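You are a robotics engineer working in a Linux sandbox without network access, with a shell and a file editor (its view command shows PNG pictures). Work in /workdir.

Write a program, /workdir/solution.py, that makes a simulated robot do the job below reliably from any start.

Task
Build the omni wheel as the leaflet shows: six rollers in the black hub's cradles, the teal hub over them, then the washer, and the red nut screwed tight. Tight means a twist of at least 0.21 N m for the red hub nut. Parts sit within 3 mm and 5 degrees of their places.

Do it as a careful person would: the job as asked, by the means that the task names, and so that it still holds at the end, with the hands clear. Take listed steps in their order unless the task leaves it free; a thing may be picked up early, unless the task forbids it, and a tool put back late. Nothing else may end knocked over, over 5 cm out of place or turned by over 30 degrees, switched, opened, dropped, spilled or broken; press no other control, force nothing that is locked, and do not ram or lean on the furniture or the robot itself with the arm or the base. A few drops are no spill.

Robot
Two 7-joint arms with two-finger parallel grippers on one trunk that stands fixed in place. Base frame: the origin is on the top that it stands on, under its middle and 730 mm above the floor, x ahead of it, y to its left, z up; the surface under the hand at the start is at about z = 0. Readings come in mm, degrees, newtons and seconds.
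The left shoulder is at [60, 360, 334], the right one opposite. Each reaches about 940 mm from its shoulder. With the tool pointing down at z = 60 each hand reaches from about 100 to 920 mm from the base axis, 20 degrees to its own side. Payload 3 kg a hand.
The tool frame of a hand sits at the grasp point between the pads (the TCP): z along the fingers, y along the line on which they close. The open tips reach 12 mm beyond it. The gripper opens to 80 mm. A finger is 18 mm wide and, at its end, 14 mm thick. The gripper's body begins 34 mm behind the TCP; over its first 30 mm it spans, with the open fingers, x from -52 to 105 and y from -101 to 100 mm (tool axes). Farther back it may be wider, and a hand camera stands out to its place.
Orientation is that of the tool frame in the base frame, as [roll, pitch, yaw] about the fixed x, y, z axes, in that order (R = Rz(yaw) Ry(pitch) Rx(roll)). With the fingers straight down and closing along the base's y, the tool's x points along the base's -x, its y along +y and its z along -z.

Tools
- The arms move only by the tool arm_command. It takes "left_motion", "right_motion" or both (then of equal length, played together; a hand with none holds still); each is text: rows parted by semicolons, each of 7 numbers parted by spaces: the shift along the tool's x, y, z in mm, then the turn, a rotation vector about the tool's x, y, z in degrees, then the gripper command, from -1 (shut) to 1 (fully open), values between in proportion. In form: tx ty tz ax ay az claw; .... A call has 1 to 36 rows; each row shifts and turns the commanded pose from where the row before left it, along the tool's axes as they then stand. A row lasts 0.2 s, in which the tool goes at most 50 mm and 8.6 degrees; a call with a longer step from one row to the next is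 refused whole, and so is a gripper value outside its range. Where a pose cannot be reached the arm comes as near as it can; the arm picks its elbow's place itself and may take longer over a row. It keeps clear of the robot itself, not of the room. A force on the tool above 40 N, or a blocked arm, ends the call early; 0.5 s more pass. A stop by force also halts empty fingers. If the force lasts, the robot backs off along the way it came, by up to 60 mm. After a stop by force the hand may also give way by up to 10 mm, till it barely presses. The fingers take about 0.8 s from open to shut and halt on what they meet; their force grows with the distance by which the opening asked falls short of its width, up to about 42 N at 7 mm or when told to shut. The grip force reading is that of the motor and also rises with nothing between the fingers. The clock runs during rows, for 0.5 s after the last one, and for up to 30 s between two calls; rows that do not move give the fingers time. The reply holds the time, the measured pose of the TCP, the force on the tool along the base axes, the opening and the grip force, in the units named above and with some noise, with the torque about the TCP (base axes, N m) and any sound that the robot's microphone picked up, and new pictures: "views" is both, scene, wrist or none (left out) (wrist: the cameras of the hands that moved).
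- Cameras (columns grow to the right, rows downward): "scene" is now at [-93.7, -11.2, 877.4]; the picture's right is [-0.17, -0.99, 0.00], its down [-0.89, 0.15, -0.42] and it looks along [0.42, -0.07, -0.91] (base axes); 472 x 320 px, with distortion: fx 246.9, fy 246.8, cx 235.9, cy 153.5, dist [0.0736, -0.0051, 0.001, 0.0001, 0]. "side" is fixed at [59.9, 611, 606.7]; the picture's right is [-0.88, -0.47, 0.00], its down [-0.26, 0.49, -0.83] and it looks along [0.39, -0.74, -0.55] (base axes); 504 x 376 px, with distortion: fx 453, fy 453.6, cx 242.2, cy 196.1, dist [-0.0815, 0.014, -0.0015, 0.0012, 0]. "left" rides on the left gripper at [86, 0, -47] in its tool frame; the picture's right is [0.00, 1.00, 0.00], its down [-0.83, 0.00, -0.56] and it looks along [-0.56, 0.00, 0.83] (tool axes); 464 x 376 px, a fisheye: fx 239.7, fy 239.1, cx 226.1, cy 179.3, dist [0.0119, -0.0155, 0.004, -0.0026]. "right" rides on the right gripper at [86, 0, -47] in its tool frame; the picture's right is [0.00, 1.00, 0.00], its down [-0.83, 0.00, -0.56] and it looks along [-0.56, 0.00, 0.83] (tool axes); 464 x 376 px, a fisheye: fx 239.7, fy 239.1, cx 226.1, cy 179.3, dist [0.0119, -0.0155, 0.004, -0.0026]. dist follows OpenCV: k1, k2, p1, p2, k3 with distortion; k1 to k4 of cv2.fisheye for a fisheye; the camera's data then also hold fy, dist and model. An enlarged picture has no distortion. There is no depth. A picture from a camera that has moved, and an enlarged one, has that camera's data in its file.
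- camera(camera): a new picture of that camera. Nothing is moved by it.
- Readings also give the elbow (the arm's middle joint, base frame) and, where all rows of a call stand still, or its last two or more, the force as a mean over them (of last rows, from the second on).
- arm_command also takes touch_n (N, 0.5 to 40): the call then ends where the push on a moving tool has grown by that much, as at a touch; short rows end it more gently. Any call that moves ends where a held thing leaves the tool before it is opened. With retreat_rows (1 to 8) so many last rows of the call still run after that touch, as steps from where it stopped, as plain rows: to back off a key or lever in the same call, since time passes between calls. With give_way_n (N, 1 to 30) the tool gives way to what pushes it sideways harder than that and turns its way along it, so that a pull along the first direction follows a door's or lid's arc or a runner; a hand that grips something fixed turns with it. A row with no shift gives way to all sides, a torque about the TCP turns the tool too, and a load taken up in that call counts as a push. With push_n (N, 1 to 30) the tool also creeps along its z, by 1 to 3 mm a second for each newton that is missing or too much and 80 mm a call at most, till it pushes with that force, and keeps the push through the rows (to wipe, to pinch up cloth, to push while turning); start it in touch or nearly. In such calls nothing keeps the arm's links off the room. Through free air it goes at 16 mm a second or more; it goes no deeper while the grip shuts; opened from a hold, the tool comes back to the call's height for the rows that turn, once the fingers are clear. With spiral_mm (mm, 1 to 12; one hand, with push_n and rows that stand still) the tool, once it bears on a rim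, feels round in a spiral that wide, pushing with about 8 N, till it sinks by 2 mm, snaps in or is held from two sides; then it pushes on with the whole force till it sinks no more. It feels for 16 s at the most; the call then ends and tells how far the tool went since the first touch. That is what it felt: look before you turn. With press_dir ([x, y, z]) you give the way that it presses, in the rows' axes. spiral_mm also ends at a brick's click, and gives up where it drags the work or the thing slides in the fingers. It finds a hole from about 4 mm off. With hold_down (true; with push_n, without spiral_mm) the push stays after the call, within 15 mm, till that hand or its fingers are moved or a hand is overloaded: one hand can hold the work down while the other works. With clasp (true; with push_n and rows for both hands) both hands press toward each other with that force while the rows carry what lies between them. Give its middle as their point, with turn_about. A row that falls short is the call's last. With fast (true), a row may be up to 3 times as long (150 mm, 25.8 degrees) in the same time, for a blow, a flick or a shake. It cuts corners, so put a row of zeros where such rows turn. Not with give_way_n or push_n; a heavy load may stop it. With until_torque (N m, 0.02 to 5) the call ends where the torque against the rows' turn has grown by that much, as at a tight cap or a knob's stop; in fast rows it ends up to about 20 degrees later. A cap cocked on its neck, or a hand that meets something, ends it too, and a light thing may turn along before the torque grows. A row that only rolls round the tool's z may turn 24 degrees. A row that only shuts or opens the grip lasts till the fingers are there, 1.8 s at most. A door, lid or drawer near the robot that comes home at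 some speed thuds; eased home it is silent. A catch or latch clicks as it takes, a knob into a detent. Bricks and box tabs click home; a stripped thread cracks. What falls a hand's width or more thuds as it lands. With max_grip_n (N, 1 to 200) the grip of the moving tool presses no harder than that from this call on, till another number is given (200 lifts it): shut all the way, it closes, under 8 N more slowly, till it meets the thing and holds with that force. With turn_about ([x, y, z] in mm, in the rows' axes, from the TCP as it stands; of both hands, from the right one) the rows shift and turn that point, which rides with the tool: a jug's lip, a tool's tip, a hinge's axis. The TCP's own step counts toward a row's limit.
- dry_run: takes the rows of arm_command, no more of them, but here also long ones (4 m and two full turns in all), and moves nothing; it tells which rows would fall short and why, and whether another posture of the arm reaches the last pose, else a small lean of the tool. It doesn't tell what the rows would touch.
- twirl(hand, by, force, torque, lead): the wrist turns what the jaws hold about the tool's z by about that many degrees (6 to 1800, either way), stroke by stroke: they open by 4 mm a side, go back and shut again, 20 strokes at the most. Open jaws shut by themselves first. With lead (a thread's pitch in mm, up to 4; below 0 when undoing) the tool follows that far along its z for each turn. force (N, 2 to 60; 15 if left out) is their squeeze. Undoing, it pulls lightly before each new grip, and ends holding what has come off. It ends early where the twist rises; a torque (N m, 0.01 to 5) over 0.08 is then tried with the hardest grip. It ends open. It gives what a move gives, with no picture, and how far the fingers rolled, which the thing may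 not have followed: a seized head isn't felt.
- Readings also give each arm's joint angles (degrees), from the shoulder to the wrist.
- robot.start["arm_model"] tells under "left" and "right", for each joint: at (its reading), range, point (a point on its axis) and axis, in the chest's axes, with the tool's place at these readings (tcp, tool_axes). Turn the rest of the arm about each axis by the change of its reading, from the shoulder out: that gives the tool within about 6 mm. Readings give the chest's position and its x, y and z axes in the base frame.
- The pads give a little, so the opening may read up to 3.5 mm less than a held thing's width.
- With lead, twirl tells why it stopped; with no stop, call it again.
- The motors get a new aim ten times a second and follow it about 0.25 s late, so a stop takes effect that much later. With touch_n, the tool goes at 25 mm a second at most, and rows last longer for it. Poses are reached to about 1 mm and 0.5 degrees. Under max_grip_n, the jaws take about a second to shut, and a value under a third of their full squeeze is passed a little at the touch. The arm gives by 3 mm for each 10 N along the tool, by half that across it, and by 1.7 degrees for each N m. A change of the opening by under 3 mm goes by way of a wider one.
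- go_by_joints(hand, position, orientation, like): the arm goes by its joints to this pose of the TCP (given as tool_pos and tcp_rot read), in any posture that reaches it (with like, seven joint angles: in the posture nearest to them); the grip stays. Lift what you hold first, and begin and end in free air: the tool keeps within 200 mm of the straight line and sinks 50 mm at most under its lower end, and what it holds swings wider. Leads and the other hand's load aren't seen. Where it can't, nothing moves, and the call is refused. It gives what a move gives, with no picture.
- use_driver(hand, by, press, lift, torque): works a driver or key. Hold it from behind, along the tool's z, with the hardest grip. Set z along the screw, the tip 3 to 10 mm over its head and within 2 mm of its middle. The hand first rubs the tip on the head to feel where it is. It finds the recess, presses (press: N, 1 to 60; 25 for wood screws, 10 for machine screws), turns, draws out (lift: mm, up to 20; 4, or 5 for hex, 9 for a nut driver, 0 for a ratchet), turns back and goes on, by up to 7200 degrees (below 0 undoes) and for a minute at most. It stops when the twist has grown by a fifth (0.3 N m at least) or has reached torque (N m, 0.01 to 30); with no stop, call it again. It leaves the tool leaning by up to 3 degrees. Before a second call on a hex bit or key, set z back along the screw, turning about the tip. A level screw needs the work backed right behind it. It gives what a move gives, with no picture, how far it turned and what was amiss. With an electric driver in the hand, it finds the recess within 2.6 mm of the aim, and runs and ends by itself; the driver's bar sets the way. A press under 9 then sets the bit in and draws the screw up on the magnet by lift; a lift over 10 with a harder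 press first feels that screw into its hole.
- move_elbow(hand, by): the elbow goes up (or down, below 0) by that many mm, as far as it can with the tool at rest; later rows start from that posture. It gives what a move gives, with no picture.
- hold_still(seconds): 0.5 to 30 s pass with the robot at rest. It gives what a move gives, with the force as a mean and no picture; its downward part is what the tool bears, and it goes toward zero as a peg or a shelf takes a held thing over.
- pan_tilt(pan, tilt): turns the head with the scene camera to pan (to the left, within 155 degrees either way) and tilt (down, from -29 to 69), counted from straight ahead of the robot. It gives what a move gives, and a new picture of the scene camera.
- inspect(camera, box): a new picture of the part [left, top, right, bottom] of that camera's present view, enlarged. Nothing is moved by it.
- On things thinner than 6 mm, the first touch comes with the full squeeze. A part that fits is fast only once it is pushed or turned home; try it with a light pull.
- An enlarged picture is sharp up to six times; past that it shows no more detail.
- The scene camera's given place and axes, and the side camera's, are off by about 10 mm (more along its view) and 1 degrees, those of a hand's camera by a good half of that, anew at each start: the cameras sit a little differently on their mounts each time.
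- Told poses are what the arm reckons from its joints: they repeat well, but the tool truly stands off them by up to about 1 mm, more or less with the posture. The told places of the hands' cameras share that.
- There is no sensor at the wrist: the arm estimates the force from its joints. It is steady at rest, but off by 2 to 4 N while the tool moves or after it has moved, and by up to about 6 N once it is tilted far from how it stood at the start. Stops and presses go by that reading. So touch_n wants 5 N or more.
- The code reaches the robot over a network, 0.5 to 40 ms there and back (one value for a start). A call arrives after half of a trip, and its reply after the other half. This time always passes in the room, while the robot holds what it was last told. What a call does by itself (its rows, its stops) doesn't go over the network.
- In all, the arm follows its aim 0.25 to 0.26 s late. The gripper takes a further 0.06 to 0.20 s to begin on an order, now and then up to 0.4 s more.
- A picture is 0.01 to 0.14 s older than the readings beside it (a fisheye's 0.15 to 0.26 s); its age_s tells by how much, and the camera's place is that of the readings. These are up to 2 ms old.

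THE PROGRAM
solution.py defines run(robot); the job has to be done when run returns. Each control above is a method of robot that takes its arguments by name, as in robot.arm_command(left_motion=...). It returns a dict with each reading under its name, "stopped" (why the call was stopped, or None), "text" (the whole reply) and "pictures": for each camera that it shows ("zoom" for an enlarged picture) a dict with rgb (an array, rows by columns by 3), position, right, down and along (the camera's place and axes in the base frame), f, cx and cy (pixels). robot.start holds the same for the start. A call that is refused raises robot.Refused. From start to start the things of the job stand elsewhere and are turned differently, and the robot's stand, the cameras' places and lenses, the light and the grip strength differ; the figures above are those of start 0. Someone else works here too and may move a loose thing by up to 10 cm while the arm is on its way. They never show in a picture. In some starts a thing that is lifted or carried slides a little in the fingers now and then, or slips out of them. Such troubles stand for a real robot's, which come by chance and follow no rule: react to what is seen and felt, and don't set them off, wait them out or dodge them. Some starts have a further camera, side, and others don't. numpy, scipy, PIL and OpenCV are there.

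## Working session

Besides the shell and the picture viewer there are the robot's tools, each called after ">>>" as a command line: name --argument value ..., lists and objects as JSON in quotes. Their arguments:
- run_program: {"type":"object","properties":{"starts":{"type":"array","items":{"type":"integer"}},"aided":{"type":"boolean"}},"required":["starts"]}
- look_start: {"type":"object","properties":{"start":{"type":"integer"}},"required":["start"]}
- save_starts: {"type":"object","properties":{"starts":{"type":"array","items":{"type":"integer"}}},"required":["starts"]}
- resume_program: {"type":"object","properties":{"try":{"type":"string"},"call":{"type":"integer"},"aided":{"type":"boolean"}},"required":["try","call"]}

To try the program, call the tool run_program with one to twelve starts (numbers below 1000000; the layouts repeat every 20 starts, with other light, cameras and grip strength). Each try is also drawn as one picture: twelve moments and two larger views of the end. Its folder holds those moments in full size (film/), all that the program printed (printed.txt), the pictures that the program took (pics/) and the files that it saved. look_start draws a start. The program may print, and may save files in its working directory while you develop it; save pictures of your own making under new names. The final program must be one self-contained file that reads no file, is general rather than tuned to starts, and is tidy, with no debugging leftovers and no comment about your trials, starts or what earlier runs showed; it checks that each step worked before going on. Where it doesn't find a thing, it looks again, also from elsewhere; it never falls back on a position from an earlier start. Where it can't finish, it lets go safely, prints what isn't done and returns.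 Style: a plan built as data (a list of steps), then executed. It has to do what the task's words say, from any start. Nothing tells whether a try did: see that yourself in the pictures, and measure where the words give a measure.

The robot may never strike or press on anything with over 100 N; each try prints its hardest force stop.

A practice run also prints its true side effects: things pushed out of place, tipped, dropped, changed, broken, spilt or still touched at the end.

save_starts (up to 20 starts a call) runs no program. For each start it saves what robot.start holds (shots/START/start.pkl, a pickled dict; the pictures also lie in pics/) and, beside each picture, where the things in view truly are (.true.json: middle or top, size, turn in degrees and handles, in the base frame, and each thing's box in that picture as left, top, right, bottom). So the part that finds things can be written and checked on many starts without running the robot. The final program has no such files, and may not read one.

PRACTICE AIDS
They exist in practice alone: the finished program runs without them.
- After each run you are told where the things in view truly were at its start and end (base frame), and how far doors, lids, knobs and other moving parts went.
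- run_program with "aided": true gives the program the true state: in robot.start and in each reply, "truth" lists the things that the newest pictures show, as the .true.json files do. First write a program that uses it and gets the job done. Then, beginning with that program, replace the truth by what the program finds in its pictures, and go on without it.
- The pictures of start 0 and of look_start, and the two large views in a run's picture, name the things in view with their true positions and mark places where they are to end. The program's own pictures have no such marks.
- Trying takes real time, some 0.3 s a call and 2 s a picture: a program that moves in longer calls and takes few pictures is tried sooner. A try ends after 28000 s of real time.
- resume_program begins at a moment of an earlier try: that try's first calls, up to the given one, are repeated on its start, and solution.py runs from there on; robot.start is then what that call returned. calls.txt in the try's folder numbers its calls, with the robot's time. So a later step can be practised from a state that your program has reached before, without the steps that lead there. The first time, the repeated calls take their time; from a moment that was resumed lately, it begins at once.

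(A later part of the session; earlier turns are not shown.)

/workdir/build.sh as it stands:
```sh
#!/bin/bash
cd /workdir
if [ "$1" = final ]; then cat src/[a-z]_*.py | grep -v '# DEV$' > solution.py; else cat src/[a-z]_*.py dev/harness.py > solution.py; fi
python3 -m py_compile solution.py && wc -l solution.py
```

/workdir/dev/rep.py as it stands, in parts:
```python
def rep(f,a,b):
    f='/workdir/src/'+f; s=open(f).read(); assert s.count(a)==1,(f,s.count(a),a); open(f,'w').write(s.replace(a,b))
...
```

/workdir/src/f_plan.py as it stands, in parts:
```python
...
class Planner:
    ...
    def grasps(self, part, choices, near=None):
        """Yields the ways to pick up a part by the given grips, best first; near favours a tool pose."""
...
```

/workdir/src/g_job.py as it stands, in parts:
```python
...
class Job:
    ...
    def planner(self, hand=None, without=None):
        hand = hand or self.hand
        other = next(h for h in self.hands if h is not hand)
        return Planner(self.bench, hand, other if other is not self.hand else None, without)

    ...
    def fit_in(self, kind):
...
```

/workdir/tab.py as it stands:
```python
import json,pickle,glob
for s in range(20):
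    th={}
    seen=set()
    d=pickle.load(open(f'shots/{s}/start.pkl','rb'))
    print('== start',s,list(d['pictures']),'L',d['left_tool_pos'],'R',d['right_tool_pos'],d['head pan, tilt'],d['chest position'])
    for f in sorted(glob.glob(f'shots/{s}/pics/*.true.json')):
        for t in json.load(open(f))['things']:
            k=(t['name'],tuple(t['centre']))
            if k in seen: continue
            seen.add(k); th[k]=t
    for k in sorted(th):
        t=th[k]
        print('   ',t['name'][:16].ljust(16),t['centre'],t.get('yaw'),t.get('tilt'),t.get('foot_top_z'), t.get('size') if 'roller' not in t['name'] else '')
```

```bash
cd /workdir && cat src/e_see.py src/f_plan.py
```

```text
# ---------------------------------------------------------------- finding things

def blue(rgb):
    r, g, b = shares(rgb)
    return below(r - b, -0.03, 0.1)


def find_bulky(view, hub):
    """Solids for large dark things, such as a tote, that stand behind the board."""
    level, places = view.from_above(view.rgb.max(-1), apply(hub, [200, 0, 45]), 620, 5.0)
    near = apply(inv(hub), places)
    behind = (near[..., 0] > 105) & (near[..., 0] < 390) & (level > 0)
    mask = (behind & (level < 0.55 * np.median(level[behind]))).astype(np.uint8)
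    mask = cv2.morphologyEx(mask, cv2.MORPH_OPEN, np.ones((4, 4), np.uint8))
    count, labels, stats, _ = cv2.connectedComponentsWithStats(mask)
    solids = []
    for label in 1 + np.flatnonzero(stats[1:, 4] * 25 > 12000):
        low, high = np.percentile(near[labels == label], (0.5, 99.5), axis=0)
        solids.append(box((low[0] - 5, high[0] + 5), (low[1] - 10, high[1] + 10), (0, 95)))
    return moved(hub, solids)


def find_leaflet(view, hub):
    """Pose of the leaflet behind the board, found by the outlines of its coloured figures, or None."""
    r, g, b = shares(view.rgb)
    vivid = np.clip(np.abs(r - g - np.median(r - g)) / 0.25, 0, 1)

    def marks(grow):
        return apply(LEAFLET_FACE, np.vstack([circle(1, count=16) * [a + grow, b + grow, 0] + [x, y, 0]
                                              for x, y, a, b in LEAFLET_FIGURES]))

    def placed(x):
        return hub @ pose([x[0], x[1], 0]) @ turn('z', x[2])

    def contrast(image, points):
        values = view.sample(image, view.project(points))
        return values[..., :80].mean(-1) - values[..., 80:].mean(-1)

    coarse, fine = np.vstack([marks(-7), marks(9)]), np.vstack([marks(-3), marks(3)])
    blurred = cv2.GaussianBlur(vivid, (0, 0), 2 * view.focal[0] / view.eye[2])
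    shifts = block(range(100, 281, 5), range(-140, 141, 5), [0])
    best = (-1, None)
    for yaw in range(-20, 21, 2):
        scores = contrast(blurred, apply(hub, apply(turn('z', yaw), coarse) + shifts[:, None]))
        best = max(best, (scores.max(), [*shifts[scores.argmax(), :2], yaw]))
    x = np.array(best[1])
    found = minimize(lambda v: -contrast(vivid, apply(placed(v), fine)), x, method='Nelder-Mead',
                     options={'initial_simplex': x + np.vstack([np.zeros(3), np.diag([3, 3, 1])]), 'xatol': 0.1})
    return placed(found.x) if -found.fun > 0.25 else None


def board_yaw(view, hub):
    """The board's yaw, from its edges, or None."""
    def level(T):
        return np.r_[T[2, 3] / 0.5, T[:2, 2] / 0.003]

    T, share = fit_outline([view], [corners_of(BOARD)], blue, hub, level, (14, 10, 6, 4, 3))
    return bearing(T[:3, 0]) if share > 0.5 else None


def levelled(kind, T):
    """The same part, with its own z as nearly upward as its symmetry allows."""
    if kind.axis == 2:
        return T
    side = np.cross(UP, T[:3, 0])
    if norm(side) < 0.1:
        return T
    return pose(T[:3, 3], np.column_stack([T[:3, 0], unit(side), np.cross(T[:3, 0], unit(side))]))


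def slant(kind, T):
    """How far a part is from lying flat, in degrees."""
    return abs(angle(T[:3, kind.axis], UP) - (90 if kind is ROLLER else 0))


def misfit(kind, T, seat):
    """How far a part is from a seat: distance and angle, heeding its symmetry."""
    askew = angle(T[:3, kind.axis], seat[:3, kind.axis])
    if kind is ROLLER:
        askew = min(askew, 180 - askew)
    if kind is TEAL_HUB:
        askew = max(askew, abs(wrap(bearing(T[:3, 0]) - bearing(seat[:3, 0]), 60)))
    return norm(T[:3, 3] - seat[:3, 3]), askew


def fit_part(views, kind, T, belief, screens=(), reaches=(4, 3, 2, 1, 0.6)):
    def hiding(view, at):
        return [*screens, *(apply(at, pin) for pin in kind.pins)]

    return fit_outline(views, kind.pieces, kind.colour, T, belief, reaches, hiding)


def near_to(expected, shift, swing):
    """The belief that a part is about where it is expected."""
    return lambda T: np.r_[(T[:3, 3] - expected[:3, 3]) / shift, rotvec(inv(expected) @ T) / swing]


def ball_about(middle, radius):
    return middle + np.vstack([circle(radius, z, 12) for z in (-radius / 3, radius / 3)])


class Bench:
    """What has been seen on the table."""

    def __init__(self, hub):
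        self.hub = hub
        self.leaflet = None
        self.bulky = []
        self.parts = []

    def seats(self, kind):
        return [self.hub @ seat for seat in kind.seats]

    def sits_in(self, part, seat):
        off, askew = misfit(part.kind, part.pose, seat)
        return off < 2.2 and askew < 5

    def seated(self, part):
        return any(self.sits_in(part, seat) for seat in self.seats(part.kind))

    def loose(self, kind):
        return [part for part in self.parts if part.kind is kind and not self.seated(part)]

    def free_seats(self, kind):
        return [seat for seat in self.seats(kind)
                if not any(part.kind is kind and self.sits_in(part, seat) for part in self.parts)]

    def forget(self, part):
        self.parts = [other for other in self.parts if other is not part]

    def furniture(self):
        return moved(self.hub, WORKSPACE) + self.bulky + (moved(self.leaflet, LEAFLET) if self.leaflet is not None else [])

    def solids(self, without=None):
        return (self.furniture() + moved(self.hub, [BOARD] + BOARD_PEGS + CRADLES + SPINDLE + SPOKES)
                + [solid for part in self.parts if part is not without for solid in moved(part.pose, part.kind.solids)])

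    def ground(self, points):
        """Height of the table or the board under the points."""
        over = np.abs(apply(inv(self.hub @ BOARD[0]), points)[..., :2]) - BOARD[1][:2]
        return BOARD_TOP * np.clip(0.5 - over.max(-1) / 3, 0, 1)

    def gap(self, kind, T):
        points = apply(T, np.vstack([kind.points, *kind.pins]))
        return (points[:, 2] - self.ground(points)).min()

    def resting(self, kind, T):
        return raised(T, -self.gap(kind, T))

    def lies(self, kind):
        """The belief that a part rests on the ground, likely level."""
        return lambda T: np.r_[3 * soft(self.gap(kind, T) / 1.5), (T[2, 0] if kind is ROLLER else T[:2, 2]) / 0.3]

    def search(self, view, kind, around, score, screens):
        """The pose of the part that best explains a score picture, or None."""
        spot = view.at_height(view.project(around), 15)
        matches = [slide_onto(view, kind.pieces, pose(spot) @ attitude, score) for attitude in kind.attitudes]
        fits = []
        for level in (True, False):
            for match, T in sorted((m for m in matches if (slant(kind, m[1]) < 1) == level), key=lambda m: -m[0])[:2]:
                if match > 0.45:
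                    for _ in range(2):
                        T = pose(view.at_height(view.project(T[:3, 3]), self.resting(kind, T)[2, 3]), T[:3, :3])
                    fits.append(fit_part([view], kind, T, self.lies(kind), screens))
        T, share = max(fits, key=lambda fit: fit[1] - slant(kind, fit[0]) / 250, default=(None, 0))
        return levelled(kind, T) if share > 0.5 else None

    def shadows(self, view, kind, swell):
        """Mask of the known parts of a kind and of the furniture that bears colours like theirs."""
        bodies = [body for part in self.parts if part.kind is kind for body in kind.bodies(part.pose)]
        page = apply(self.leaflet @ LEAFLET_FACE, shell((-205, 205), (12, 297), (0, 0), 20))
        return (silhouette(view, bodies, swell)
                | silhouette(view, [page] + [corners_of(solid) for solid in self.bulky]))

    def still_there(self, view, part, screens):
        others = [body for other in self.parts if other.pose[2, 3] > part.pose[2, 3] + 3
                  for body in other.kind.bodies(other.pose)]
        shape = silhouette(view, part.kind.bodies(part.pose)) & ~silhouette(view, others + screens)
        return shape.sum() < 10 or part.kind.colour(view.rgb[shape]).mean() > 0.55

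    def update(self, hand):
        """Checks the known parts against a wide picture, and looks closer at what is new in it."""
        wide, fingers = hand.view(), hand.fingers()
        self.parts = [part for part in self.parts if part.kind is WASHER or self.still_there(wide, part, fingers)]
        for kind in (TEAL_HUB, NUT, ROLLER):
            mask = (kind.colour(wide.rgb) > 0.5) & ~self.shadows(wide, kind, 2)
            _, _, stats, middles = cv2.connectedComponentsWithStats(mask.astype(np.uint8))
            for pixels, middle in sorted(zip(stats[1:, 4], middles[1:]), key=lambda blob: -blob[0]):
                spot = wide.at_height(middle, 15)
                area = pixels * (norm(spot - wide.eye) / wide.focal[0]) ** 2
                x, y, _ = apply(inv(self.hub), spot)
                wanted = len(kind.seats) - sum(part.kind is kind for part in self.parts)
                if wanted > 0 and 0.2 < area / kind.radius ** 2 < 9 and -330 < x < 390 and abs(y) < 540:
                    view = hand.zoom(ball_about(spot, kind.radius + 35))
                    for _ in range(wanted):
                        T = self.search(view, kind, spot, kind.colour(view.rgb) * ~self.shadows(view, kind, 1), fingers)
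                        if T is None:
                            break
                        self.parts.append(Part(kind, T))


# ---------------------------------------------------------------- planning

STAND_OFF = 40.0
Grasp = namedtuple('Grasp', 'cost tool grip opening')
Drop = namedtuple('Drop', 'cost tool place')


def leans(tools):
    return np.degrees(np.arccos(np.clip(-tools[:, 2, 2], -1, 1)))


def glide(A, B, middle, long_way):
    """Poses from A to B: round the point middle, or straight if that is None; turning either way round."""
    spin = (B @ inv(A))[:3, :3]
    yaw = math.degrees(math.atan2(spin[1, 0] - spin[0, 1], spin[0, 0] + spin[1, 1]))
    lean = rotvec(inv(turn('z', yaw) @ A) @ B)
    yaw -= long_way * math.copysign(360, yaw)
    a, b = A[:3, 3], B[:3, 3]
    count = math.ceil(max(norm(b - a) / 20, (abs(yaw) + norm(lean)) / 7.5, 1))
    poses = []
    for s in np.arange(1, count + 1) / count:
        place = a + s * (b - a)
        if middle is not None:
            u, v = (a - middle)[:2], (b - middle)[:2]
            place[:2] = middle[:2] + unit((place - middle)[:2]) * (norm(u) + s * (norm(v) - norm(u)))
        poses.append(pose(place, (turn('z', yaw * s) @ A @ nudge([0, 0, 0, *(lean * s)]))[:3, :3]))
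    return poses


class Planner:
    """Finds grasps, ways to set down, and routes for one hand, clear of everything but the given part."""

    def __init__(self, bench, hand, other, without=None):
        self.bench, self.hand = bench, hand
        beside = arm_solids(other) if other else []
        self.solids = bench.solids(without)
        self.things = Obstacles(self.solids + TRUNK + beside)
        self.large = Obstacles(bench.furniture() + TRUNK[:3] + beside)

    def clearance(self, tools, clouds):
        least = 20.0
        for T in tools:
            for cloud in clouds:
                least = min(least, self.things.clearance(cloud, T))
                if least < 0:
                    return least
        return least

    def arm_clear(self, q):
        return self.large.clearance(limbs(self.hand.arm.bones(q))) > 0

    def best_first(self, costs, tools, above, judge):
        """Yields (cost, index, extra) for the usable tools, cheapest first.

        above gives the pose that a tool comes from; judge gives its clearance and the extra."""
        order = np.argsort(costs, kind='stable')
        order = order[np.isfinite(costs[order]) & self.hand.arm.may_reach(tools[order])]
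        found = []
        for first in range(0, len(order), 24):
            batch = order[first:first + 24]
            clear = [(i, gap, extra) for i in batch for gap, extra in [judge(i)] if gap > 0.3]
            if clear:
                postures, strain = self.hand.arm.solve([T for i, _, _ in clear for T in (tools[i], above(tools[i]))])
                found += [(costs[i] + worst + 0.7 * max(0, 3 - gap), i, extra)
                          for (i, gap, extra), q, worst in zip(clear, postures[::2], strain.reshape(-1, 2).max(1))
                          if np.isfinite(worst) and self.arm_clear(q)]
            found.sort(key=lambda entry: entry[0])
            while found and found[0][0] <= costs[batch[-1]] + 1:
                yield found.pop(0)
        yield from found

    def grasps(self, part, choices, near=None):
        """Yields the ways to pick up a part by the given grips, best first; near favours a tool pose."""
        kind = part.kind
        tools = np.concatenate([part.pose @ kind.turns @ inv(grip.hold) for grip in choices])
        which = np.repeat(np.arange(len(choices)), len(kind.turns))
        lean = leans(tools)
        costs = np.where(lean < 58, np.array([grip.cost for grip in choices])[which] + lean / 12, np.inf)
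        if near is not None:
            swing = Rotation.from_matrix((inv(near) @ tools)[:, :3, :3]).magnitude()
            costs += np.degrees(swing) / 20

        def judge(i):
            way = [backed(tools[i], by) for by in (0, 10, 22, STAND_OFF)]
            width = choices[which[i]].width
            snug = self.clearance(way, gripper(width + 5))
            roomy = self.clearance(way, gripper(width + 10)) if snug > 0.3 else snug
            return (roomy, width + 10) if roomy > min(snug - 0.5, 2) else (min(snug, 2), width + 5)

        for cost, i, opening in self.best_first(costs, tools, lambda T: backed(T, STAND_OFF), judge):
            yield Grasp(cost, tools[i], choices[which[i]], opening)

    def drops(self, kind, hold, width, places, near=None):
        """Yields the ways to set a held part down at one of the places, best first."""
        tools = np.concatenate([place @ kind.turns @ inv(hold) for place in places])
        lean = leans(tools)
        costs = np.where(lean < 52, lean / 15, np.inf)
        if near is not None:
            costs += np.degrees(Rotation.from_matrix((inv(near) @ tools)[:, :3, :3]).magnitude()) / 150

        def judge(i):
            way = [tools[i], backed(tools[i], 15), backed(tools[i], STAND_OFF), raised(tools[i], 15), raised(tools[i], 35)]
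            return self.clearance(way, gripper(width + 5)), None

        for cost, i, _ in self.best_first(costs, tools, lambda T: raised(T, 35), judge):
            yield Drop(cost, tools[i], tools[i] @ hold)

    def spare_places(self, kind, hands):
        """Roomy places on the board where a part can lie flat, if possible within the reach of both hands."""
        spots = np.array([self.bench.hub @ pose([x, y, BOARD_TOP]) for x in range(-80, 51, 13) for y in range(-220, 131, 14)])
        disc = balls(np.vstack([circle(r, 0, 24) for r in np.linspace(3, kind.radius + 8 * (kind is not TEAL_HUB), 5)]), 0)
        raised_things = Obstacles([solid for solid in self.solids if corners_of(solid)[:, 2].max() > BOARD_TOP + 1])
        room = np.array([raised_things.clearance(disc, raised(T, 4)) for T in spots])
        shared = np.all([hand.arm.may_reach(np.array([downward(T[:3, 3] + UP * 80, 0) for T in spots])) for hand in hands], 0)
        best = [i for i in np.argsort(-room - 20 * shared, kind='stable') if room[i] > 3][:4]
        return [self.bench.resting(kind, spots[i] @ turn('z', yaw))
                for i in best for yaw in (range(0, 180, 30) if kind is ROLLER else [0])]

    def route(self, goal, load=None):
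        """A clear path from where the hand is to goal, or None; load is a cloud of balls that it carries."""
        hand, here = self.hand, self.hand.tool
        clouds = gripper(hand.opening) + ([] if load is None else [load])
        needed = min(4.0, self.clearance([here, goal], clouds) - 0.5)
        over_hub = apply(self.bench.hub, [0, 0, 0])
        for height, middle, long_way in itertools.product((None, 85, 120, 180, 250, 330), (hand.arm.points[1], None, 'hub'), (0, 1)):
            if height is None:
                stops = [here, goal]
            else:
                stops = [here, *(raised(T, height - T[2, 3]) for T in (here, goal)), goal]
            if isinstance(middle, str):
                if height is None:
                    continue
                stops[2:2] = [pose(over_hub + UP * height, T[:3, :3]) for T in (here, goal)]
                middle = None
            path = [T for A, B in zip(stops, stops[1:])
                    for T in glide(A, B, middle, long_way and apart(A, B)[1] > 30)]
            if (long_way and apart(here, goal)[1] <= 30) or self.clearance(path, clouds) < needed:
                continue
            postures = hand.arm.track(hand.posture, path)
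            if postures and all(self.arm_clear(q) for q in postures[::3]) and hand.in_reach(path):
                return path
        return None
```

```bash
cd /workdir && cat src/g_job.py dev/harness.py dev/lg.py dev/rep.py dev/t_plan.py
```

```text
# ---------------------------------------------------------------- the job

LEAD = 1.25
TORQUE = 0.3


def fit_to_seat(kind, hold):
    """Whether a part held like this can go straight into its seat."""
    if kind is ROLLER:
        return abs(hold[1, 0]) < 0.3 and abs(hold[0, 3]) < 7.5
    if kind is NUT:
        return angle(hold[:3, 2], -UP) < 6 and abs(hold[0, 3]) < 3
    return hold[2, 2] < 0


class Job:
    def __init__(self, robot):
        self.robot = robot
        readings = dict(robot.start)
        self.hands = [Hand(robot, name, readings) for name in SIDES]
        self.hand = None
        self.bench = None
        globals()['JOB'] = self  # DEV

    # ---- moving about

    def planner(self, hand=None, without=None):
        hand = hand or self.hand
        other = next(h for h in self.hands if h is not hand)
        return Planner(self.bench, hand, other if other is not self.hand else None, without)

    def park(self, hand):
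        if hand.tool[2, 3] < 340:
            if hand is self.hand:
                self.travel(self.lookout(hand))
            else:
                hand.move([raised(hand.tool, 380 - hand.tool[2, 3])])
        hand.jump(downward([400, 360 * hand.side, 520], -90 * hand.side))
        if hand is self.hand:
            self.hand = None

    def lookout(self, hand):
        return downward(self.bench.hub[:3, 3] + [75, 30 * hand.side, 350], 0) @ turn('y', 26)

    def travel(self, goal, load=None, without=None):
        path = self.planner(without=without).route(goal, load)
        if path is None:
            raise Setback('no clear way')
        self.hand.move(path, 40)

    def call_out(self, hand):
        """Brings a hand to the lookout over the board; the other one keeps out of the way."""
        if self.hand not in (None, hand):
            self.park(self.hand)
        self.hand = hand
        if hand.tool[2, 3] < 340:
            self.travel(self.lookout(hand))
        hand.jump(self.lookout(hand))
        if not hand.calibrated:
            self.calibrate()
            self.call_out(hand)

    # ---- looking

    def find_kit(self):
        for hand in sorted(self.hands, key=lambda h: -h.tool[2, 3]):
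            self.park(hand)
        for pan, tilt in ((0, 64), (30, 60), (-30, 60)):
            view = View(self.robot.pan_tilt(pan=pan, tilt=tilt)['pictures']['scene'])
            board = find_board(view)
            if board is not None:
                self.bench = Bench(board @ pose([8, 0, 0]))
                self.bench.bulky = find_bulky(view, self.bench.hub)
                return
        raise Setback('the kit board is not in sight')

    def ring_view(self, reach):
        """A picture of the white ring round the black hub, and the ring's middle."""
        guess = apply(self.bench.hub, [0, 0, BOARD_TOP])
        view = self.hand.zoom(guess + circle(RING_RADIUS + reach))
        middle = fit_ring(view, search_ring(view, guess, reach))
        if middle is None:
            raise Setback('the ring round the hub is not in sight')
        return view, middle

    def calibrate(self):
        """Learns how the hand's camera sits, and from that the poses of the hub and the leaflet."""
        hand, bench = self.hand, self.bench
        hand.open(80)
        wide = hand.view()
        sightings = [self.ring_view(70)]
        bench.hub[:2, 3] = sightings[0][1][:2]
        if bench.leaflet is None:
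            bench.leaflet = find_leaflet(wide, bench.hub)
        out = (bench.hub[:3, 3] - hand.arm.points[1]) * [1, 1, 0]
        spot = bench.hub[:3, 3] + unit(out) * max(0, 385 - norm(out))
        for roll, height, further in ((-90, 150, 80), (-45, 90, 0), (0, 170, 0), (90, 150, 80), (170, 95, 0)):
            self.travel(downward(spot + UP * height + further * unit(out), bearing(out) - roll * hand.side))
            sightings.append(self.ring_view(25))
        hand.mount, middle, slack = fit_mount(*zip(*sightings))
        bench.hub[:2, 3] = middle[:2]
        wide.pose = wide.told @ hand.mount
        yaw, leaflet = board_yaw(wide, bench.hub), find_leaflet(wide, bench.hub)
        print(hand.name, 'mount', hand.mount[:3, 3], rotvec(hand.mount), 'hub', middle, slack, 'yaw', yaw)  # DEV
        if slack > 1.5 or yaw is None or leaflet is None:
            raise Setback('the pictures of the board do not agree')
        print('leaflet', apply(leaflet, [96.5, 0, 0]), bearing(leaflet[:3, 0]), 'bulky', [(P[:3, 3], h) for P, h, _ in bench.bulky])  # DEV
        bench.hub, bench.leaflet = pose(bench.hub[:3, 3]) @ turn('z', yaw), leaflet
        hand.calibrated = True

    def survey(self, hand=None):
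        self.call_out(hand or self.hand or self.hands[0])
        self.bench.update(self.hand)
        show(self.bench)  # DEV

    def look_again(self, part):
        """The part as the hand's camera sees it from close by."""
        hand, bench, kind = self.hand, self.bench, part.kind
        self.robot.note = 'close ' + kind.name  # DEV
        view = hand.zoom(ball_about(part.pose[:3, 3], kind.radius + 12))
        belief = near_to(part.pose, 2, 10) if kind is WASHER else bench.lies(kind)
        T, share = fit_part([view], kind, part.pose, belief, hand.fingers())
        if share < 0.85 and kind is not WASHER:
            found = bench.search(view, kind, part.pose[:3, 3], kind.colour(view.rgb), hand.fingers())
            if found is not None:
                T, share = max((T, share), fit_part([view], kind, found, belief, hand.fingers(), (1, 0.6)), key=lambda fit: fit[1])
        compare('close', kind, T, share)  # DEV
        bench.forget(part)
        if share < 0.6:
            raise Setback(f'the {kind.name} is not where it was')
        bench.parts.append(Part(kind, levelled(kind, T)))
        return bench.parts[-1]

    def look_in_hand(self, kind, hold, width):
        """Where the part truly sits in the tool's frame."""
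        hand = self.hand
        if not width - 6 < hand.opening < width + 4:
            raise Setback(f'the {kind.name} is not in the fingers')
        expected = hand.tool @ hold
        self.robot.note = 'held ' + kind.name  # DEV
        view = hand.zoom(ball_about(expected[:3, 3], kind.radius + 8))
        T, share = fit_part([view], kind, expected, near_to(expected, 3, 8), hand.fingers())
        compare('held', kind, T, share, hand)  # DEV
        if share < 0.6:
            raise Setback(f'the {kind.name} is not seen in the fingers')
        return inv(hand.tool) @ T

    # ---- handling

    def choose(self, kind, direct):
        """The best hand, part and grasp for taking a part to a free seat, or else to a spare place; None if there is none."""
        options = []
        choices = [grip for grip in kind.grips if not direct or fit_to_seat(kind, grip.hold)]
        for hand in sorted(self.hands, key=lambda h: h is not self.hand):
            for part in self.bench.loose(kind):
                planner, drops = self.planner(hand, part), {}
                places = self.bench.free_seats(kind) if direct else planner.spare_places(kind, self.hands)
                for grasp in itertools.islice(planner.grasps(part, choices), 60 if places else 0):
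                    grip = grasp.grip
                    if id(grip) not in drops:
                        drops[id(grip)] = next(planner.drops(kind, grip.hold, grip.width, places), None)
                    if drops[id(grip)]:
                        options.append((grasp.cost + drops[id(grip)].cost + 2 * (hand is not self.hand), hand, part, grasp))
                        break
                if options and options[-1][0] < 5:
                    return options[-1][1:]
        return min(options, key=lambda option: option[0])[1:] if options else None

    def pick(self, part, grasp):
        """Takes the part up; tells where it sits in the tool's frame."""
        hand = self.hand
        hand.open(grasp.opening)
        for _ in range(3):
            self.travel(backed(grasp.tool, STAND_OFF))
            part = self.look_again(part)
            grasp = next(self.planner(without=part).grasps(part, [grasp.grip], hand.tool), None)
            if grasp is None:
                raise Setback(f'the {part.kind.name} cannot be taken this way')
            if abs(grasp.opening - hand.opening) > 2:
                hand.open(grasp.opening)
            off, askew = apart(backed(grasp.tool, STAND_OFF), hand.tool)
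            if off < 15 and askew < 15:
                break
        else:
            raise Setback(f'the {part.kind.name} keeps moving')
        hand.move([backed(grasp.tool, STAND_OFF), backed(grasp.tool, 22)], 10)
        hand.settle(backed(grasp.tool, 22))
        stopped = hand.follow([grasp.tool], 4, touch_n=8)
        self.bench.forget(part)
        if apart(hand.tool, grasp.tool)[0] > 2.5:
            raise Setback(f'the fingers met something on the way to the {part.kind.name} ({stopped})')
        hold = inv(hand.tool) @ part.pose
        hand.shut()
        print('   gripped', round(hand.opening, 1), hand.read('grasp_force'), 'posture', hand.posture)  # DEV
        hand.move([backed(hand.tool, STAND_OFF)], 10)
        return self.look_in_hand(part.kind, hold, grasp.grip.width)

    def carry(self, kind, hold, width, places, lift):
        """Brings the held part over one of the places; tells the place."""
        planner = self.planner()
        load = balls(apply(hold, kind.balls[:, :3]), 1.0)
        for drop in itertools.islice(planner.drops(kind, hold, width, places, self.hand.tool), 6):
            path = planner.route(raised(drop.tool, lift), load)
            if path:
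                self.hand.move(path, 40)
                return drop.place
        return None

    def let_go(self, width):
        self.hand.open(width + 5)
        self.hand.move([backed(self.hand.tool, STAND_OFF)], 8)

    def line_up(self, kind, hold, width, place, lift):
        """Brings the held part exactly over its place on the hub; tells the tool's pose with the part in that place."""
        hand, bench = self.hand, self.bench
        on_hub = inv(bench.hub) @ place
        guess = apply(bench.hub, [0, 0, BOARD_TOP])
        self.robot.note = 'ring'  # DEV
        middle = fit_ring(hand.zoom(guess + circle(RING_RADIUS + 6)), guess, doubt=0.3)
        if middle is None:
            raise Setback('the ring round the hub is not where it was')
        print('   ring', middle - guess)  # DEV
        bench.hub[:2, 3] = middle[:2]
        hold = self.look_in_hand(kind, hold, width)
        goal = raised(bench.hub @ on_hub, middle[2] - BOARD_TOP) @ inv(hold)
        hand.move([raised(goal, lift)], 5)
        hand.settle(raised(goal, lift))
        return goal, hold

    def check_seated(self, kind, place):
        self.robot.note = 'seated ' + kind.name  # DEV
        view = self.hand.zoom(ball_about(place[:3, 3], kind.radius + 8))
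        T, share = fit_part([view], kind, place, near_to(place, 2, 10), self.hand.fingers())
        compare('seated', kind, T, share)  # DEV
        print('   misfit', misfit(kind, T, place), (inv(self.bench.hub) @ T)[:3, 3], norm((inv(self.bench.hub) @ T)[:2, 3]))  # DEV
        self.bench.parts.append(Part(kind, place))

    def lay_aside(self, kind, hold, width):
        hand = self.hand
        place = self.carry(kind, hold, width, self.planner().spare_places(kind, self.hands), 35)
        if place is None:
            raise Setback(f'no place to lay the {kind.name} down')
        hold = self.look_in_hand(kind, hold, width)
        goal = raised(place, 0.5) @ inv(hold)
        hand.move([raised(goal, 12)], 10)
        hand.follow([goal], 3, touch_n=6)
        self.let_go(width)
        self.bench.parts.append(Part(kind, place))

    def fit_in(self, kind):
        bench = self.bench
        self.survey()
        if kind is WASHER and not bench.loose(kind):
            bench.parts.append(Part(WASHER, bench.hub @ WASHER_POST))
        choice = self.choose(kind, True) or self.choose(kind, False)
        if choice is None:
            raise Setback('no way')
        hand, part, grasp = choice
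        print('plan', hand.name, kind.name, part.pose[:3, 3], 'cost', round(grasp.cost, 1), 'lean', leans(grasp.tool[None]), 'grip', round(grasp.grip.cost, 1), grasp.opening)  # DEV
        if hand is not self.hand:
            self.call_out(hand)
        width = grasp.grip.width
        hold = self.pick(part, grasp)
        lift = 35 if kind is TEAL_HUB else 25
        place = self.carry(kind, hold, width, bench.free_seats(kind), lift + 5) if fit_to_seat(kind, hold) else None
        if place is None:
            return self.lay_aside(kind, hold, width)
        on_hub = inv(bench.hub) @ place
        goal, hold = self.line_up(kind, hold, width, place, lift - 10 * (kind is ROLLER))
        stopped = hand.follow([raised(goal, -3)], 2, touch_n=7)
        print('   lowered', hand.tool[:3, 3] - goal[:3, 3], hand.read('ft_force'), 'lean', leans(goal[None]), hand.posture)  # DEV
        self.look_in_hand(kind, hold, width)  # DEV
        if kind is NUT:
            reply = hand.order('twirl', hand=hand.name, by=1800, force=15, torque=TORQUE, lead=LEAD)
            reply = hand.order('twirl', hand=hand.name, by=1800, force=15, torque=TORQUE, lead=LEAD)
        self.let_go(width)
        self.check_seated(kind, bench.hub @ on_hub)


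def run(robot):
    job = Job(robot)
    job.find_kit()
    for kind in [ROLLER, TEAL_HUB, WASHER, NUT]:
        for _ in range(9):
            if job.bench.free_seats(kind):
                job.fit_in(kind)
    job.survey()


# ---- practice harness
import pickle, time as _time, traceback
class _Tap:
    def __init__(s, robot):
        s._r = robot; s.start = robot.start; s.Refused = robot.Refused; s.log = [('start', {}, robot.start)]; s.truth = robot.start.get('truth'); s.note = ''
    def __getattr__(s, name):
        f = getattr(s._r, name)
        def call(**kw):
            try:
                o = f(**kw)
            except s.Refused as e:
                s.log.append((name, kw, {'refused': str(e)})); print('   REFUSED', name, e); raise
            s.log.append((name, dict(kw, note=s.note), o))
            if 'truth' in o: s.truth = o['truth']
            if o.get('stopped'): print('   [%d] %s stopped: %s' % (len(s.log) - 1, name, o['stopped'].split('; the commanded')[0].replace('the force on the tool changed by as much as was asked', 'touch')))
            if name in ('twirl',) or any('sound' in k or 'hear' in k for k in o):
                print('   [%d] %s:' % (len(s.log) - 1, name), ' | '.join(l for l in o['text'].split('\n') if not l.startswith(('left_', 'right_', 'chest', 'head', 'left j', 'right j'))))
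            return o
        return call
_run = run
def run(robot):
    t = _Tap(robot); globals()['TAP'] = t
    try:
        _run(t)
    except Exception:
        traceback.print_exc(file=__import__('sys').stdout)
    finally:
        for n, kw, o in t.log:
            for p in o.get('pictures', {}).values():
                if 'rgb' in p and not isinstance(p['rgb'], bytes):
                    p['rgb'] = cv2.imencode('.png', p['rgb'])[1].tobytes()
        pickle.dump(_FITS, open('fits.pkl', 'wb'))
        pickle.dump(t.log, open('log.pkl', 'wb'))
np.set_printoptions(suppress=True, precision=2, linewidth=170)
_NAMES = {'roller': 'orange roller', 'teal hub': 'teal upper hub', 'washer': 'steel hub washer', 'nut': 'red hub nut'}
def _true(kind, T):
    c = [t for t in (TAP.truth or []) if t['name'] == _NAMES[kind.name]]
    if not c: return 'no truth'
    t = min(c, key=lambda t: norm(np.array(t['centre']) - T[:3, 3]))
    return 'err %s true yaw %s tilt %s z %s' % (np.round(T[:3, 3] - t['centre'], 1), t['yaw'], t['tilt'], t['foot_top_z'])
def _desc(kind, T):
    tilt = 90 - angle(T[:3, 0], UP) if kind is ROLLER else angle(T[:3, 2], UP)
    return '%s %s yaw %.1f tilt %.1f' % (kind.name, np.round(T[:3, 3], 1), bearing(T[:3, 0]), tilt)
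_FITS = []
def compare(tag, kind, T, share, hand=None):
    i = max(k for k, e in enumerate(TAP.log) if e[2].get('pictures')); h = JOB.hand
    _FITS.append(dict(i=i, tag=tag, kind=kind.name, T=T, share=share, mount=h.mount, tool=h.tool, fingers=h.fingers(), hub=JOB.bench.hub.copy(), truth=[t for t in (TAP.truth or []) if t['name'] == _NAMES[kind.name]]))
    extra = ''
    if hand is not None:
        G = inv(hand.tool) @ T; extra = ' in hand %s axis %s' % (G[:3, 3], np.degrees(G[:3, kind.axis]).round(1))
    print('   [%d] %s %s share %.2f | %s%s' % (len(TAP.log) - 1, tag, _desc(kind, T), share, _true(kind, T), extra))
_shown = set()
def show(bench):
    for p in bench.parts:
        k = p.pose.tobytes()
        if k not in _shown and not bench.seated(p):
            _shown.add(k); print('   seen', _desc(p.kind, p.pose), '|', _true(p.kind, p.pose))
    print('[%d] survey t=%.0f cpu=%.0f: %d parts, %d seated' % (len(TAP.log) - 1, [o['clock'] for _, _, o in TAP.log if 'clock' in o][-1], _time.process_time(), len(bench.parts), sum(bench.seated(p) for p in bench.parts)))
import pickle,cv2,numpy as np
def load(run):
    log=pickle.load(open(f'/workdir/runs/{run}/log.pkl','rb'))
    for n,kw,o in log:
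        for p in o.get('pictures',{}).values():
            if isinstance(p.get('rgb'),bytes): p['rgb']=cv2.imdecode(np.frombuffer(p['rgb'],np.uint8),1)
    return log
def pics(log,note=''):
    return [(i,kw.get('note',''),list(o['pictures'].values())[0]) for i,(n,kw,o) in enumerate(log) if i and o.get('pictures') and kw.get('note','').startswith(note)]
def sheet(ims,cols,out,scale=1.0,labels=None):
    ims=[cv2.resize(np.ascontiguousarray(i[:,:,::-1]) if i.ndim==3 else cv2.cvtColor(i,cv2.COLOR_GRAY2BGR),None,fx=scale,fy=scale,interpolation=cv2.INTER_CUBIC) for i in ims]
    H=max(i.shape[0] for i in ims);W=max(i.shape[1] for i in ims)
    c=np.zeros((H*((len(ims)+cols-1)//cols),W*cols,3),np.uint8)
    for k,i in enumerate(ims):
        if labels: cv2.putText(i,str(labels[k]),(3,14),0,0.5,(0,255,255),1)
        c[k//cols*H:k//cols*H+i.shape[0],k%cols*W:k%cols*W+i.shape[1]]=i
    cv2.imwrite(out,c)
def rep(f,a,b):
    f='/workdir/src/'+f; s=open(f).read(); assert s.count(a)==1,(f,s.count(a),a); open(f,'w').write(s.replace(a,b))
def between(f,a,b,new):
    f='/workdir/src/'+f; s=open(f).read(); i=s.index(a); j=s.index(b,i) if b else len(s); open(f,'w').write(s[:i]+new+s[j:])
import sys,time,json,glob,types; sys.path.insert(0,'dev'); sys.path.insert(0,'.')
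import pickle
import solution as S
from solution import *
def layout(s):
    th={}
    for f in glob.glob(f'shots/{s}/pics/*.true.json'):
        for t in json.load(open(f))['things']: th[t['name'],tuple(t['centre'])]=t
    return list(th.values())
class Fake:
    def __init__(s,st): s.start=st
    def dry_run(s,**k): return {'text':'ok'}
def put(job,h,T):
    q=h.arm.solve([T])[0][0]; r=h.readings
    r[h.name+'_tool_pos']=T[:3,3].copy(); r[h.name+'_tcp_rot']=Rotation.from_matrix(T[:3,:3]).as_euler('xyz',degrees=True); r[h.name+'_joint angles']=q
def setup(s):
    job=Job(Fake(pickle.load(open(f'shots/{s}/start.pkl','rb')))); th=layout(s)
    w=[t for t in th if 'washer' in t['name']][0]['centre']; hub=pose([w[0]-40,w[1]+245,0]); b=job.bench=Bench(hub)
    l=[t for t in th if 'leaflet' in t['name']][0]; b.leaflet=pose(l['centre'][:2]+[0])@turn('z',l['yaw']+90)@pose([-96.5,0,0])
    b.bulky=moved(hub,[box((130,390),(-610,-230),(0,95))])
    for t in th:
        c=np.array(t['centre'],float)
        if 'roller' in t['name']:
            T=pose(c)@turn('z',t['yaw'])
            if 11<c[2]<17: T=max((T@turn('y',a) for a in(37,-37)),key=lambda X:b.gap(ROLLER,X))
            b.parts.append(Part(ROLLER,T))
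        if 'teal' in t['name'] or 'nut' in t['name']:
            k=TEAL_HUB if 'teal' in t['name'] else NUT
            T=max((pose(c)@turn('z',h)@turn('y',t['tilt'])@turn('z',t['yaw']+30-h) for h in range(0,360,10)),key=lambda X:b.gap(k,X))
            b.parts.append(Part(k,T))
    b.parts.append(Part(WASHER,hub@WASHER_POST))
    return job
def parkall(job):
    for h in job.hands: put(job,h,downward([400,360*h.side,520],-90*h.side))
def go(s):
    job=setup(s); b=job.bench; parkall(job); job.hand=job.hands[0]; out=[]; t0=time.time()
    for kind in (ROLLER,TEAL_HUB,WASHER,NUT):
        for _ in range(12):
            if not b.free_seats(kind): break
            parkall(job); put(job,job.hand,job.lookout(job.hand)); t=time.time()
            c=job.choose(kind,True); d=bool(c); c=c or job.choose(kind,False)
            if not c: out.append(f'!!NO {kind.name} {[p.pose[:3,3] for p in b.loose(kind)]}'); break
            h,part,g=c; job.hand=h; parkall(job); put(job,h,job.lookout(h)); h.readings[h.name+'_opening']=g.opening
            r1=job.planner().route(backed(g.tool,STAND_OFF)); b.forget(part); put(job,h,backed(g.tool,STAND_OFF)); h.readings[h.name+'_opening']=g.grip.width
            P=job.planner(); load=balls(apply(g.grip.hold,kind.balls[:,:3]),1.0); r2=None
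            for drop in itertools.islice(P.drops(kind,g.grip.hold,g.grip.width,b.free_seats(kind) if d else P.spare_places(kind,job.hands),h.tool),6):
                r2=P.route(raised(drop.tool,35),load)
                if r2: break
            b.parts.append(Part(kind,levelled(kind,drop.place)))
            put(job,h,backed(drop.tool,STAND_OFF)); r3=job.planner().route(job.lookout(h))
            out.append(f"{h.name[0]}:{kind.name[:2]}{'' if d else '*'} c{g.cost:.0f} L{leans(g.tool[None])[0]:.0f}/{leans(drop.tool[None])[0]:.0f}"+('E' if g.grip.width==39 else '')+''.join(' !!R%d'%k for k,r in enumerate((r1,r2,r3)) if not r))
    print(s,f'{time.time()-t0:.0f}s',' | '.join(out),flush=True)
if __name__=='__main__':
    for s in map(int,sys.argv[1:]): go(s)
```

View /workdir/start0/pics/000_scene.png

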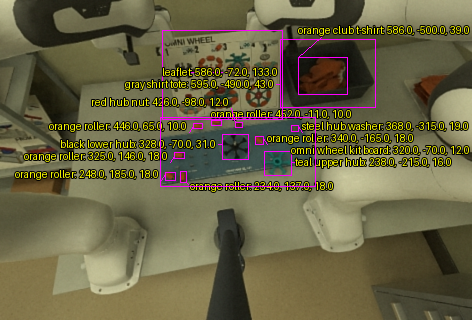

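```bash
cd /workdir && ls runs pics dev && cat runs/012_start19/printed.txt | head -80; python3 tab.py | head -60; ls /workdir/dev/*.png /tmp/*.png 2>/dev/null | head -50
```

```text
dev:
base.py
collect1.py
exp2.py
exp3.py
grid.py
harness.py
lg.py
meas.py
mont.py
mounts.pkl
rep.py
t_cal.py
t_dims.py
t_find.py
t_leaf.py
t_ortho.py
t_plan.py
t_shape.py

pics:
all_scene.png
m1.png
m2.png

runs:
002_start1
003_start0
004_start0
005_start0
006_start0
007_start13
007_start17
007_start2
007_start7
008_start17
009_start17
010_start19
011_start19
012_start19
left mount [-1.41 -2.58  0.81] [ 0.21 -0.19 -0.57] hub [328.53  79.7    8.  ] 0.6070929596207242 yaw -0.15429814780295
leaflet [590.04  63.35   0.  ] 1.0020865009001567 bulky [(array([ 581.5, -343. ,   47.5]), array([127.5, 190. ,  47.5]))]
   seen teal hub [ 237.3 -136.6   15.8] yaw 11.3 tilt 0.4 | err [-0.7 -0.6 -0.2] true yaw 161.0 tilt 0 z [8.0, 23.0]
   seen nut [410.4 -62.6  16.9] yaw 110.3 tilt 19.0 | err [-0.6 -0.6  1.9] true yaw -116.0 tilt 0 z [8.0, 21.0]
   seen roller [403.3 238.1  18. ] yaw 22.3 tilt 4.6 | err [ 0.3 -0.9  0. ] true yaw -157.0 tilt 4 z [7.0, 29.0]
   seen roller [468.6 318.5  10.4] yaw 22.1 tilt 8.1 | err [-0.4 -1.5  0.4] true yaw -156.0 tilt 4 z [-1.0, 21.0]
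   seen roller [458.2  29.1  10.1] yaw 108.2 tilt -4.1 | err [-0.8 -0.9  0.1] true yaw 108.0 tilt 4 z [-1.0, 21.0]
   seen roller [202.4 220.8  10.1] yaw 128.9 tilt 3.1 | err [-0.6 -0.2  0.1] true yaw -51.0 tilt 90 z [-1.0, 21.0]
   seen roller [240.2 304.8  18. ] yaw 40.3 tilt -3.3 | err [ 0.2 -0.2  0. ] true yaw -139.0 tilt 4 z [7.0, 29.0]
   seen roller [199.2 -34.2  10.1] yaw 25.2 tilt -3.4 | err [-0.8 -0.2  0.1] true yaw 25.0 tilt 4 z [-1.0, 21.0]
[38] survey t=46 cpu=7: 8 parts, 0 seated
plan left roller [468.64 318.46  10.36] cost 3.6 lean [9.01] grip 1.0 30
   [42] close roller [470.6 319.8  10. ] yaw 24.0 tilt 3.8 share 1.00 | err [ 1.6 -0.2 -0. ] true yaw -156.0 tilt 4 z [-1.0, 21.0]
Traceback (most recent call last):
  File "solution.py", line 1455, in run
    _run(t)
    ~~~~^^^
  File "solution.py", line 1428, in run
    job.fit_in(kind)
    ~~~~~~~~~~^^^^^^
  File "solution.py", line 1405, in fit_in
    hold = self.pick(part, grasp)
  File "solution.py", line 1320, in pick
    raise Setback(f'the {part.kind.name} cannot be taken this way')
<run_path>.Setback: the roller cannot be taken this way
== start 0 ['scene', 'right', 'left', 'side'] L [496.1, 167.0, 349.8] R [478.8, -228.9, 334.6] [-9.5, 64.9] [-0.1, 0.0, 334.0]
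    black lower hub  [328.0, -70.0, 31.0] -90.0 0 [8.0, 53.0] [96.0, 102.0, 45.0]
    gray shirt tote  [595.0, -490.0, 43.0] 90.0 0 [0.0, 85.0] [310.0, 240.0, 85.0]
    leaflet          [586.0, -72.0, 133.0] -92.0 0 [0.0, 265.0] [420.0, 193.0, 265.0]
    omni wheel kit b [320.0, -70.0, 12.0] -90.0 0 [0.0, 24.0] [580.0, 200.0, 24.0]
    orange club t-sh [586.0, -500.0, 39.0] None None None None
    orange roller    [234.0, 137.0, 18.0] -9.0 4 [7.0, 29.0] 
    orange roller    [248.0, 185.0, 18.0] -130.0 4 [7.0, 29.0] 
    orange roller    [325.0, 146.0, 18.0] -109.0 4 [7.0, 29.0] 
    orange roller    [340.0, -165.0, 18.0] -143.0 4 [7.0, 29.0] 
    orange roller    [446.0, 65.0, 10.0] -102.0 4 [-1.0, 21.0] 
    orange roller    [452.0, -11.0, 10.0] 75.0 4 [-1.0, 21.0] 
    red hub nut      [426.0, -98.0, 12.0] -119.0 40 [-6.0, 29.0] [28.0, 28.0, 13.0]
    steel hub washer [368.0, -315.0, 19.0] -90.0 0 [17.0, 20.0] [28.0, 28.0, 3.0]
    teal upper hub   [238.0, -215.0, 16.0] -8.0 0 [8.0, 23.0] [96.0, 102.0, 15.0]
== start 1 ['scene', 'right', 'left', 'side'] L [567.3, 57.0, 341.9] R [499.9, -449.1, 254.2] [-4.5, 64.8] [-0.0, -0.0, 334.0]
    black lower hub  [328.0, -20.0, 31.0] -90.0 0 [8.0, 53.0] [96.0, 102.0, 45.0]
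    gray shirt tote  [595.0, -440.0, 43.0] 90.0 0 [0.0, 85.0] [310.0, 240.0, 85.0]
    leaflet          [601.0, -18.0, 133.0] -87.0 0 [0.0, 265.0] [420.0, 193.0, 265.0]
    omni wheel kit b [320.0, -20.0, 12.0] -90.0 0 [0.0, 24.0] [580.0, 200.0, 24.0]
    orange club t-sh [586.0, -450.0, 39.0] None None None None
    orange roller    [197.0, -62.0, 10.0] -60.0 30 [-5.0, 24.0] 
    orange roller    [243.0, 86.0, 18.0] 102.0 4 [7.0, 29.0] 
    orange roller    [252.0, 144.0, 18.0] -35.0 4 [7.0, 29.0] 
    orange roller    [408.0, 288.0, 10.0] -117.0 1 [0.0, 20.0] 
    orange roller    [414.0, -177.0, 18.0] 40.0 4 [7.0, 29.0] 
    orange roller    [454.0, 208.0, 10.0] -144.0 4 [-1.0, 21.0] 
    red hub nut      [383.0, -367.0, 7.0] -34.0 0 [0.0, 13.0] [28.0, 28.0, 13.0]
    steel hub washer [368.0, -265.0, 19.0] -90.0 0 [17.0, 20.0] [28.0, 28.0, 3.0]
    teal upper hub   [260.0, -269.0, 19.0] -145.0 5 [6.0, 32.0] [96.0, 102.0, 15.0]
== start 2 ['scene', 'right', 'left', 'side'] L [515.6, 430.6, 290.4] R [557.8, -4.2, 301.5] [22.6, 64.0] [0.2, -0.0, 333.9]
    black lower hub  [328.0, 130.0, 31.0] -90.0 0 [8.0, 53.0] [96.0, 102.0, 45.0]
    gray shirt tote  [595.0, -290.0, 43.0] 90.0 0 [0.0, 85.0] [310.0, 240.0, 85.0]
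    leaflet          [601.0, 126.0, 133.0] -90.0 0 [0.0, 265.0] [420.0, 193.0, 265.0]
    omni wheel kit b [320.0, 130.0, 12.0] -90.0 0 [0.0, 24.0] [580.0, 200.0, 24.0]
    orange club t-sh [586.0, -300.0, 39.0] None None None None
    orange roller    [249.0, -30.0, 18.0] 126.0 4 [7.0, 29.0] 
    orange roller    [254.0, 435.0, 10.0] -27.0 4 [-1.0, 21.0] 
    orange roller    [361.0, 278.0, 18.0] -54.0 4 [7.0, 29.0] 
    orange roller    [416.0, 345.0, 18.0] 135.0 4 [7.0, 29.0] 
    orange roller    [426.0, 88.0, 15.0] -174.0 37 [-5.0, 35.0] 
    orange roller    [452.0, 243.0, 10.0] -50.0 4 [-1.0, 21.0] 
    red hub nut      [419.0, -104.0, 15.0] 130.0 0 [8.0, 21.0] [28.0, 28.0, 13.0]
    steel hub washer [368.0, -115.0, 19.0] -90.0 0 [17.0, 20.0] [28.0, 28.0, 3.0]
    teal upper hub   [191.0, 115.0, 13.0] 66.0 6 [-2.0, 27.0] [96.0, 102.0, 15.0]
== start 3 ['scene', 'right', 'left', 'side'] L [494.8, 181.7, 349.1] R [527.8, -230.8, 333.7] [-19.1, 65.1] [-0.1, 0.1, 333.9]
    black lower hub  [278.0, -70.0, 31.0] -90.0 0 [8.0, 53.0] [96.0, 102.0, 45.0]
    gray shirt tote  [545.0, -490.0, 43.0] 90.0 0 [0.0, 85.0] [310.0, 240.0, 85.0]
    leaflet          [561.0, -83.0, 133.0] -88.0 0 [0.0, 265.0] [420.0, 193.0, 265.0]
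    omni wheel kit b [270.0, -70.0, 12.0] -90.0 0 [0.0, 24.0] [580.0, 200.0, 24.0]
    orange club t-sh [536.0, -500.0, 39.0] None None None None
    orange roller    [147.0, 138.0, 10.0] 166.0 4 [-1.0, 21.0] 
    orange roller    [185.0, 38.0, 18.0] 164.0 4 [7.0, 29.0] 
    orange roller    [282.0, 50.0, 18.0] -68.0 4 [7.0, 29.0] 
    orange roller    [368.0, 87.0, 18.0] 123.0 4 [7.0, 29.0] 
    orange roller    [400.0, -146.0, 10.0] 32.0 60 [-5.0, 24.0] 
    orange roller    [403.0, -48.0, 10.0] -179.0 4 [-1.0, 21.0] 
    red hub nut      [138.0, -111.0, 7.0] 104.0 0 [0.0, 13.0] [28.0, 28.0, 13.0]
    steel hub washer [318.0, -315.0, 19.0] -90.0 0 [17.0, 20.0] [28.0, 28.0, 3.0]
    teal upper hub   [214.0, -217.0, 18.0] -160.0 4 [7.0, 30.0] [96.0, 102.0, 15.0]Traceback (most recent call last):
  File "/workdir/tab.py", line 6, in <module>
    print('== start',s,list(d['pictures']),'L',d['left_tool_pos'],'R',d['right_tool_pos'],d['head pan, tilt'],d['chest position'])
    ~~~~~^^^^^^^^^^^^^^^^^^^^^^^^^^^^^^^^^^^^^^^^^^^^^^^^^^^^^^^^^^^^^^^^^^^^^^^^^^^^^^^^^^^^^^^^^^^^^^^^^^^^^^^^^^^^^^^^^^^^^^^^^
BrokenPipeError: [Errno 32] Broken pipe
```

```bash
cd /workdir && cat > /tmp/e.py <<'EOF'
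import sys; sys.path.insert(0,'/workdir/dev')
from rep import *
rep('g_job.py',"""            grasp = next(self.planner(without=part).grasps(part, [grasp.grip], hand.tool), None)
""","""            planner = self.planner(without=part)
            grasp = next(itertools.chain(planner.grasps(part, [grasp.grip], hand.tool), planner.grasps(part, part.kind.grips, hand.tool)), None)
""")
rep('g_job.py',"""                job.fit_in(kind)
""","""                try:
                    job.fit_in(kind)
                except Setback as e:
                    print('SETBACK', e)
                    if job.hand.claw < -0.9: return
""")
EOF
python3 /tmp/e.py && ./build.sh
```

```text
1494 solution.py
```

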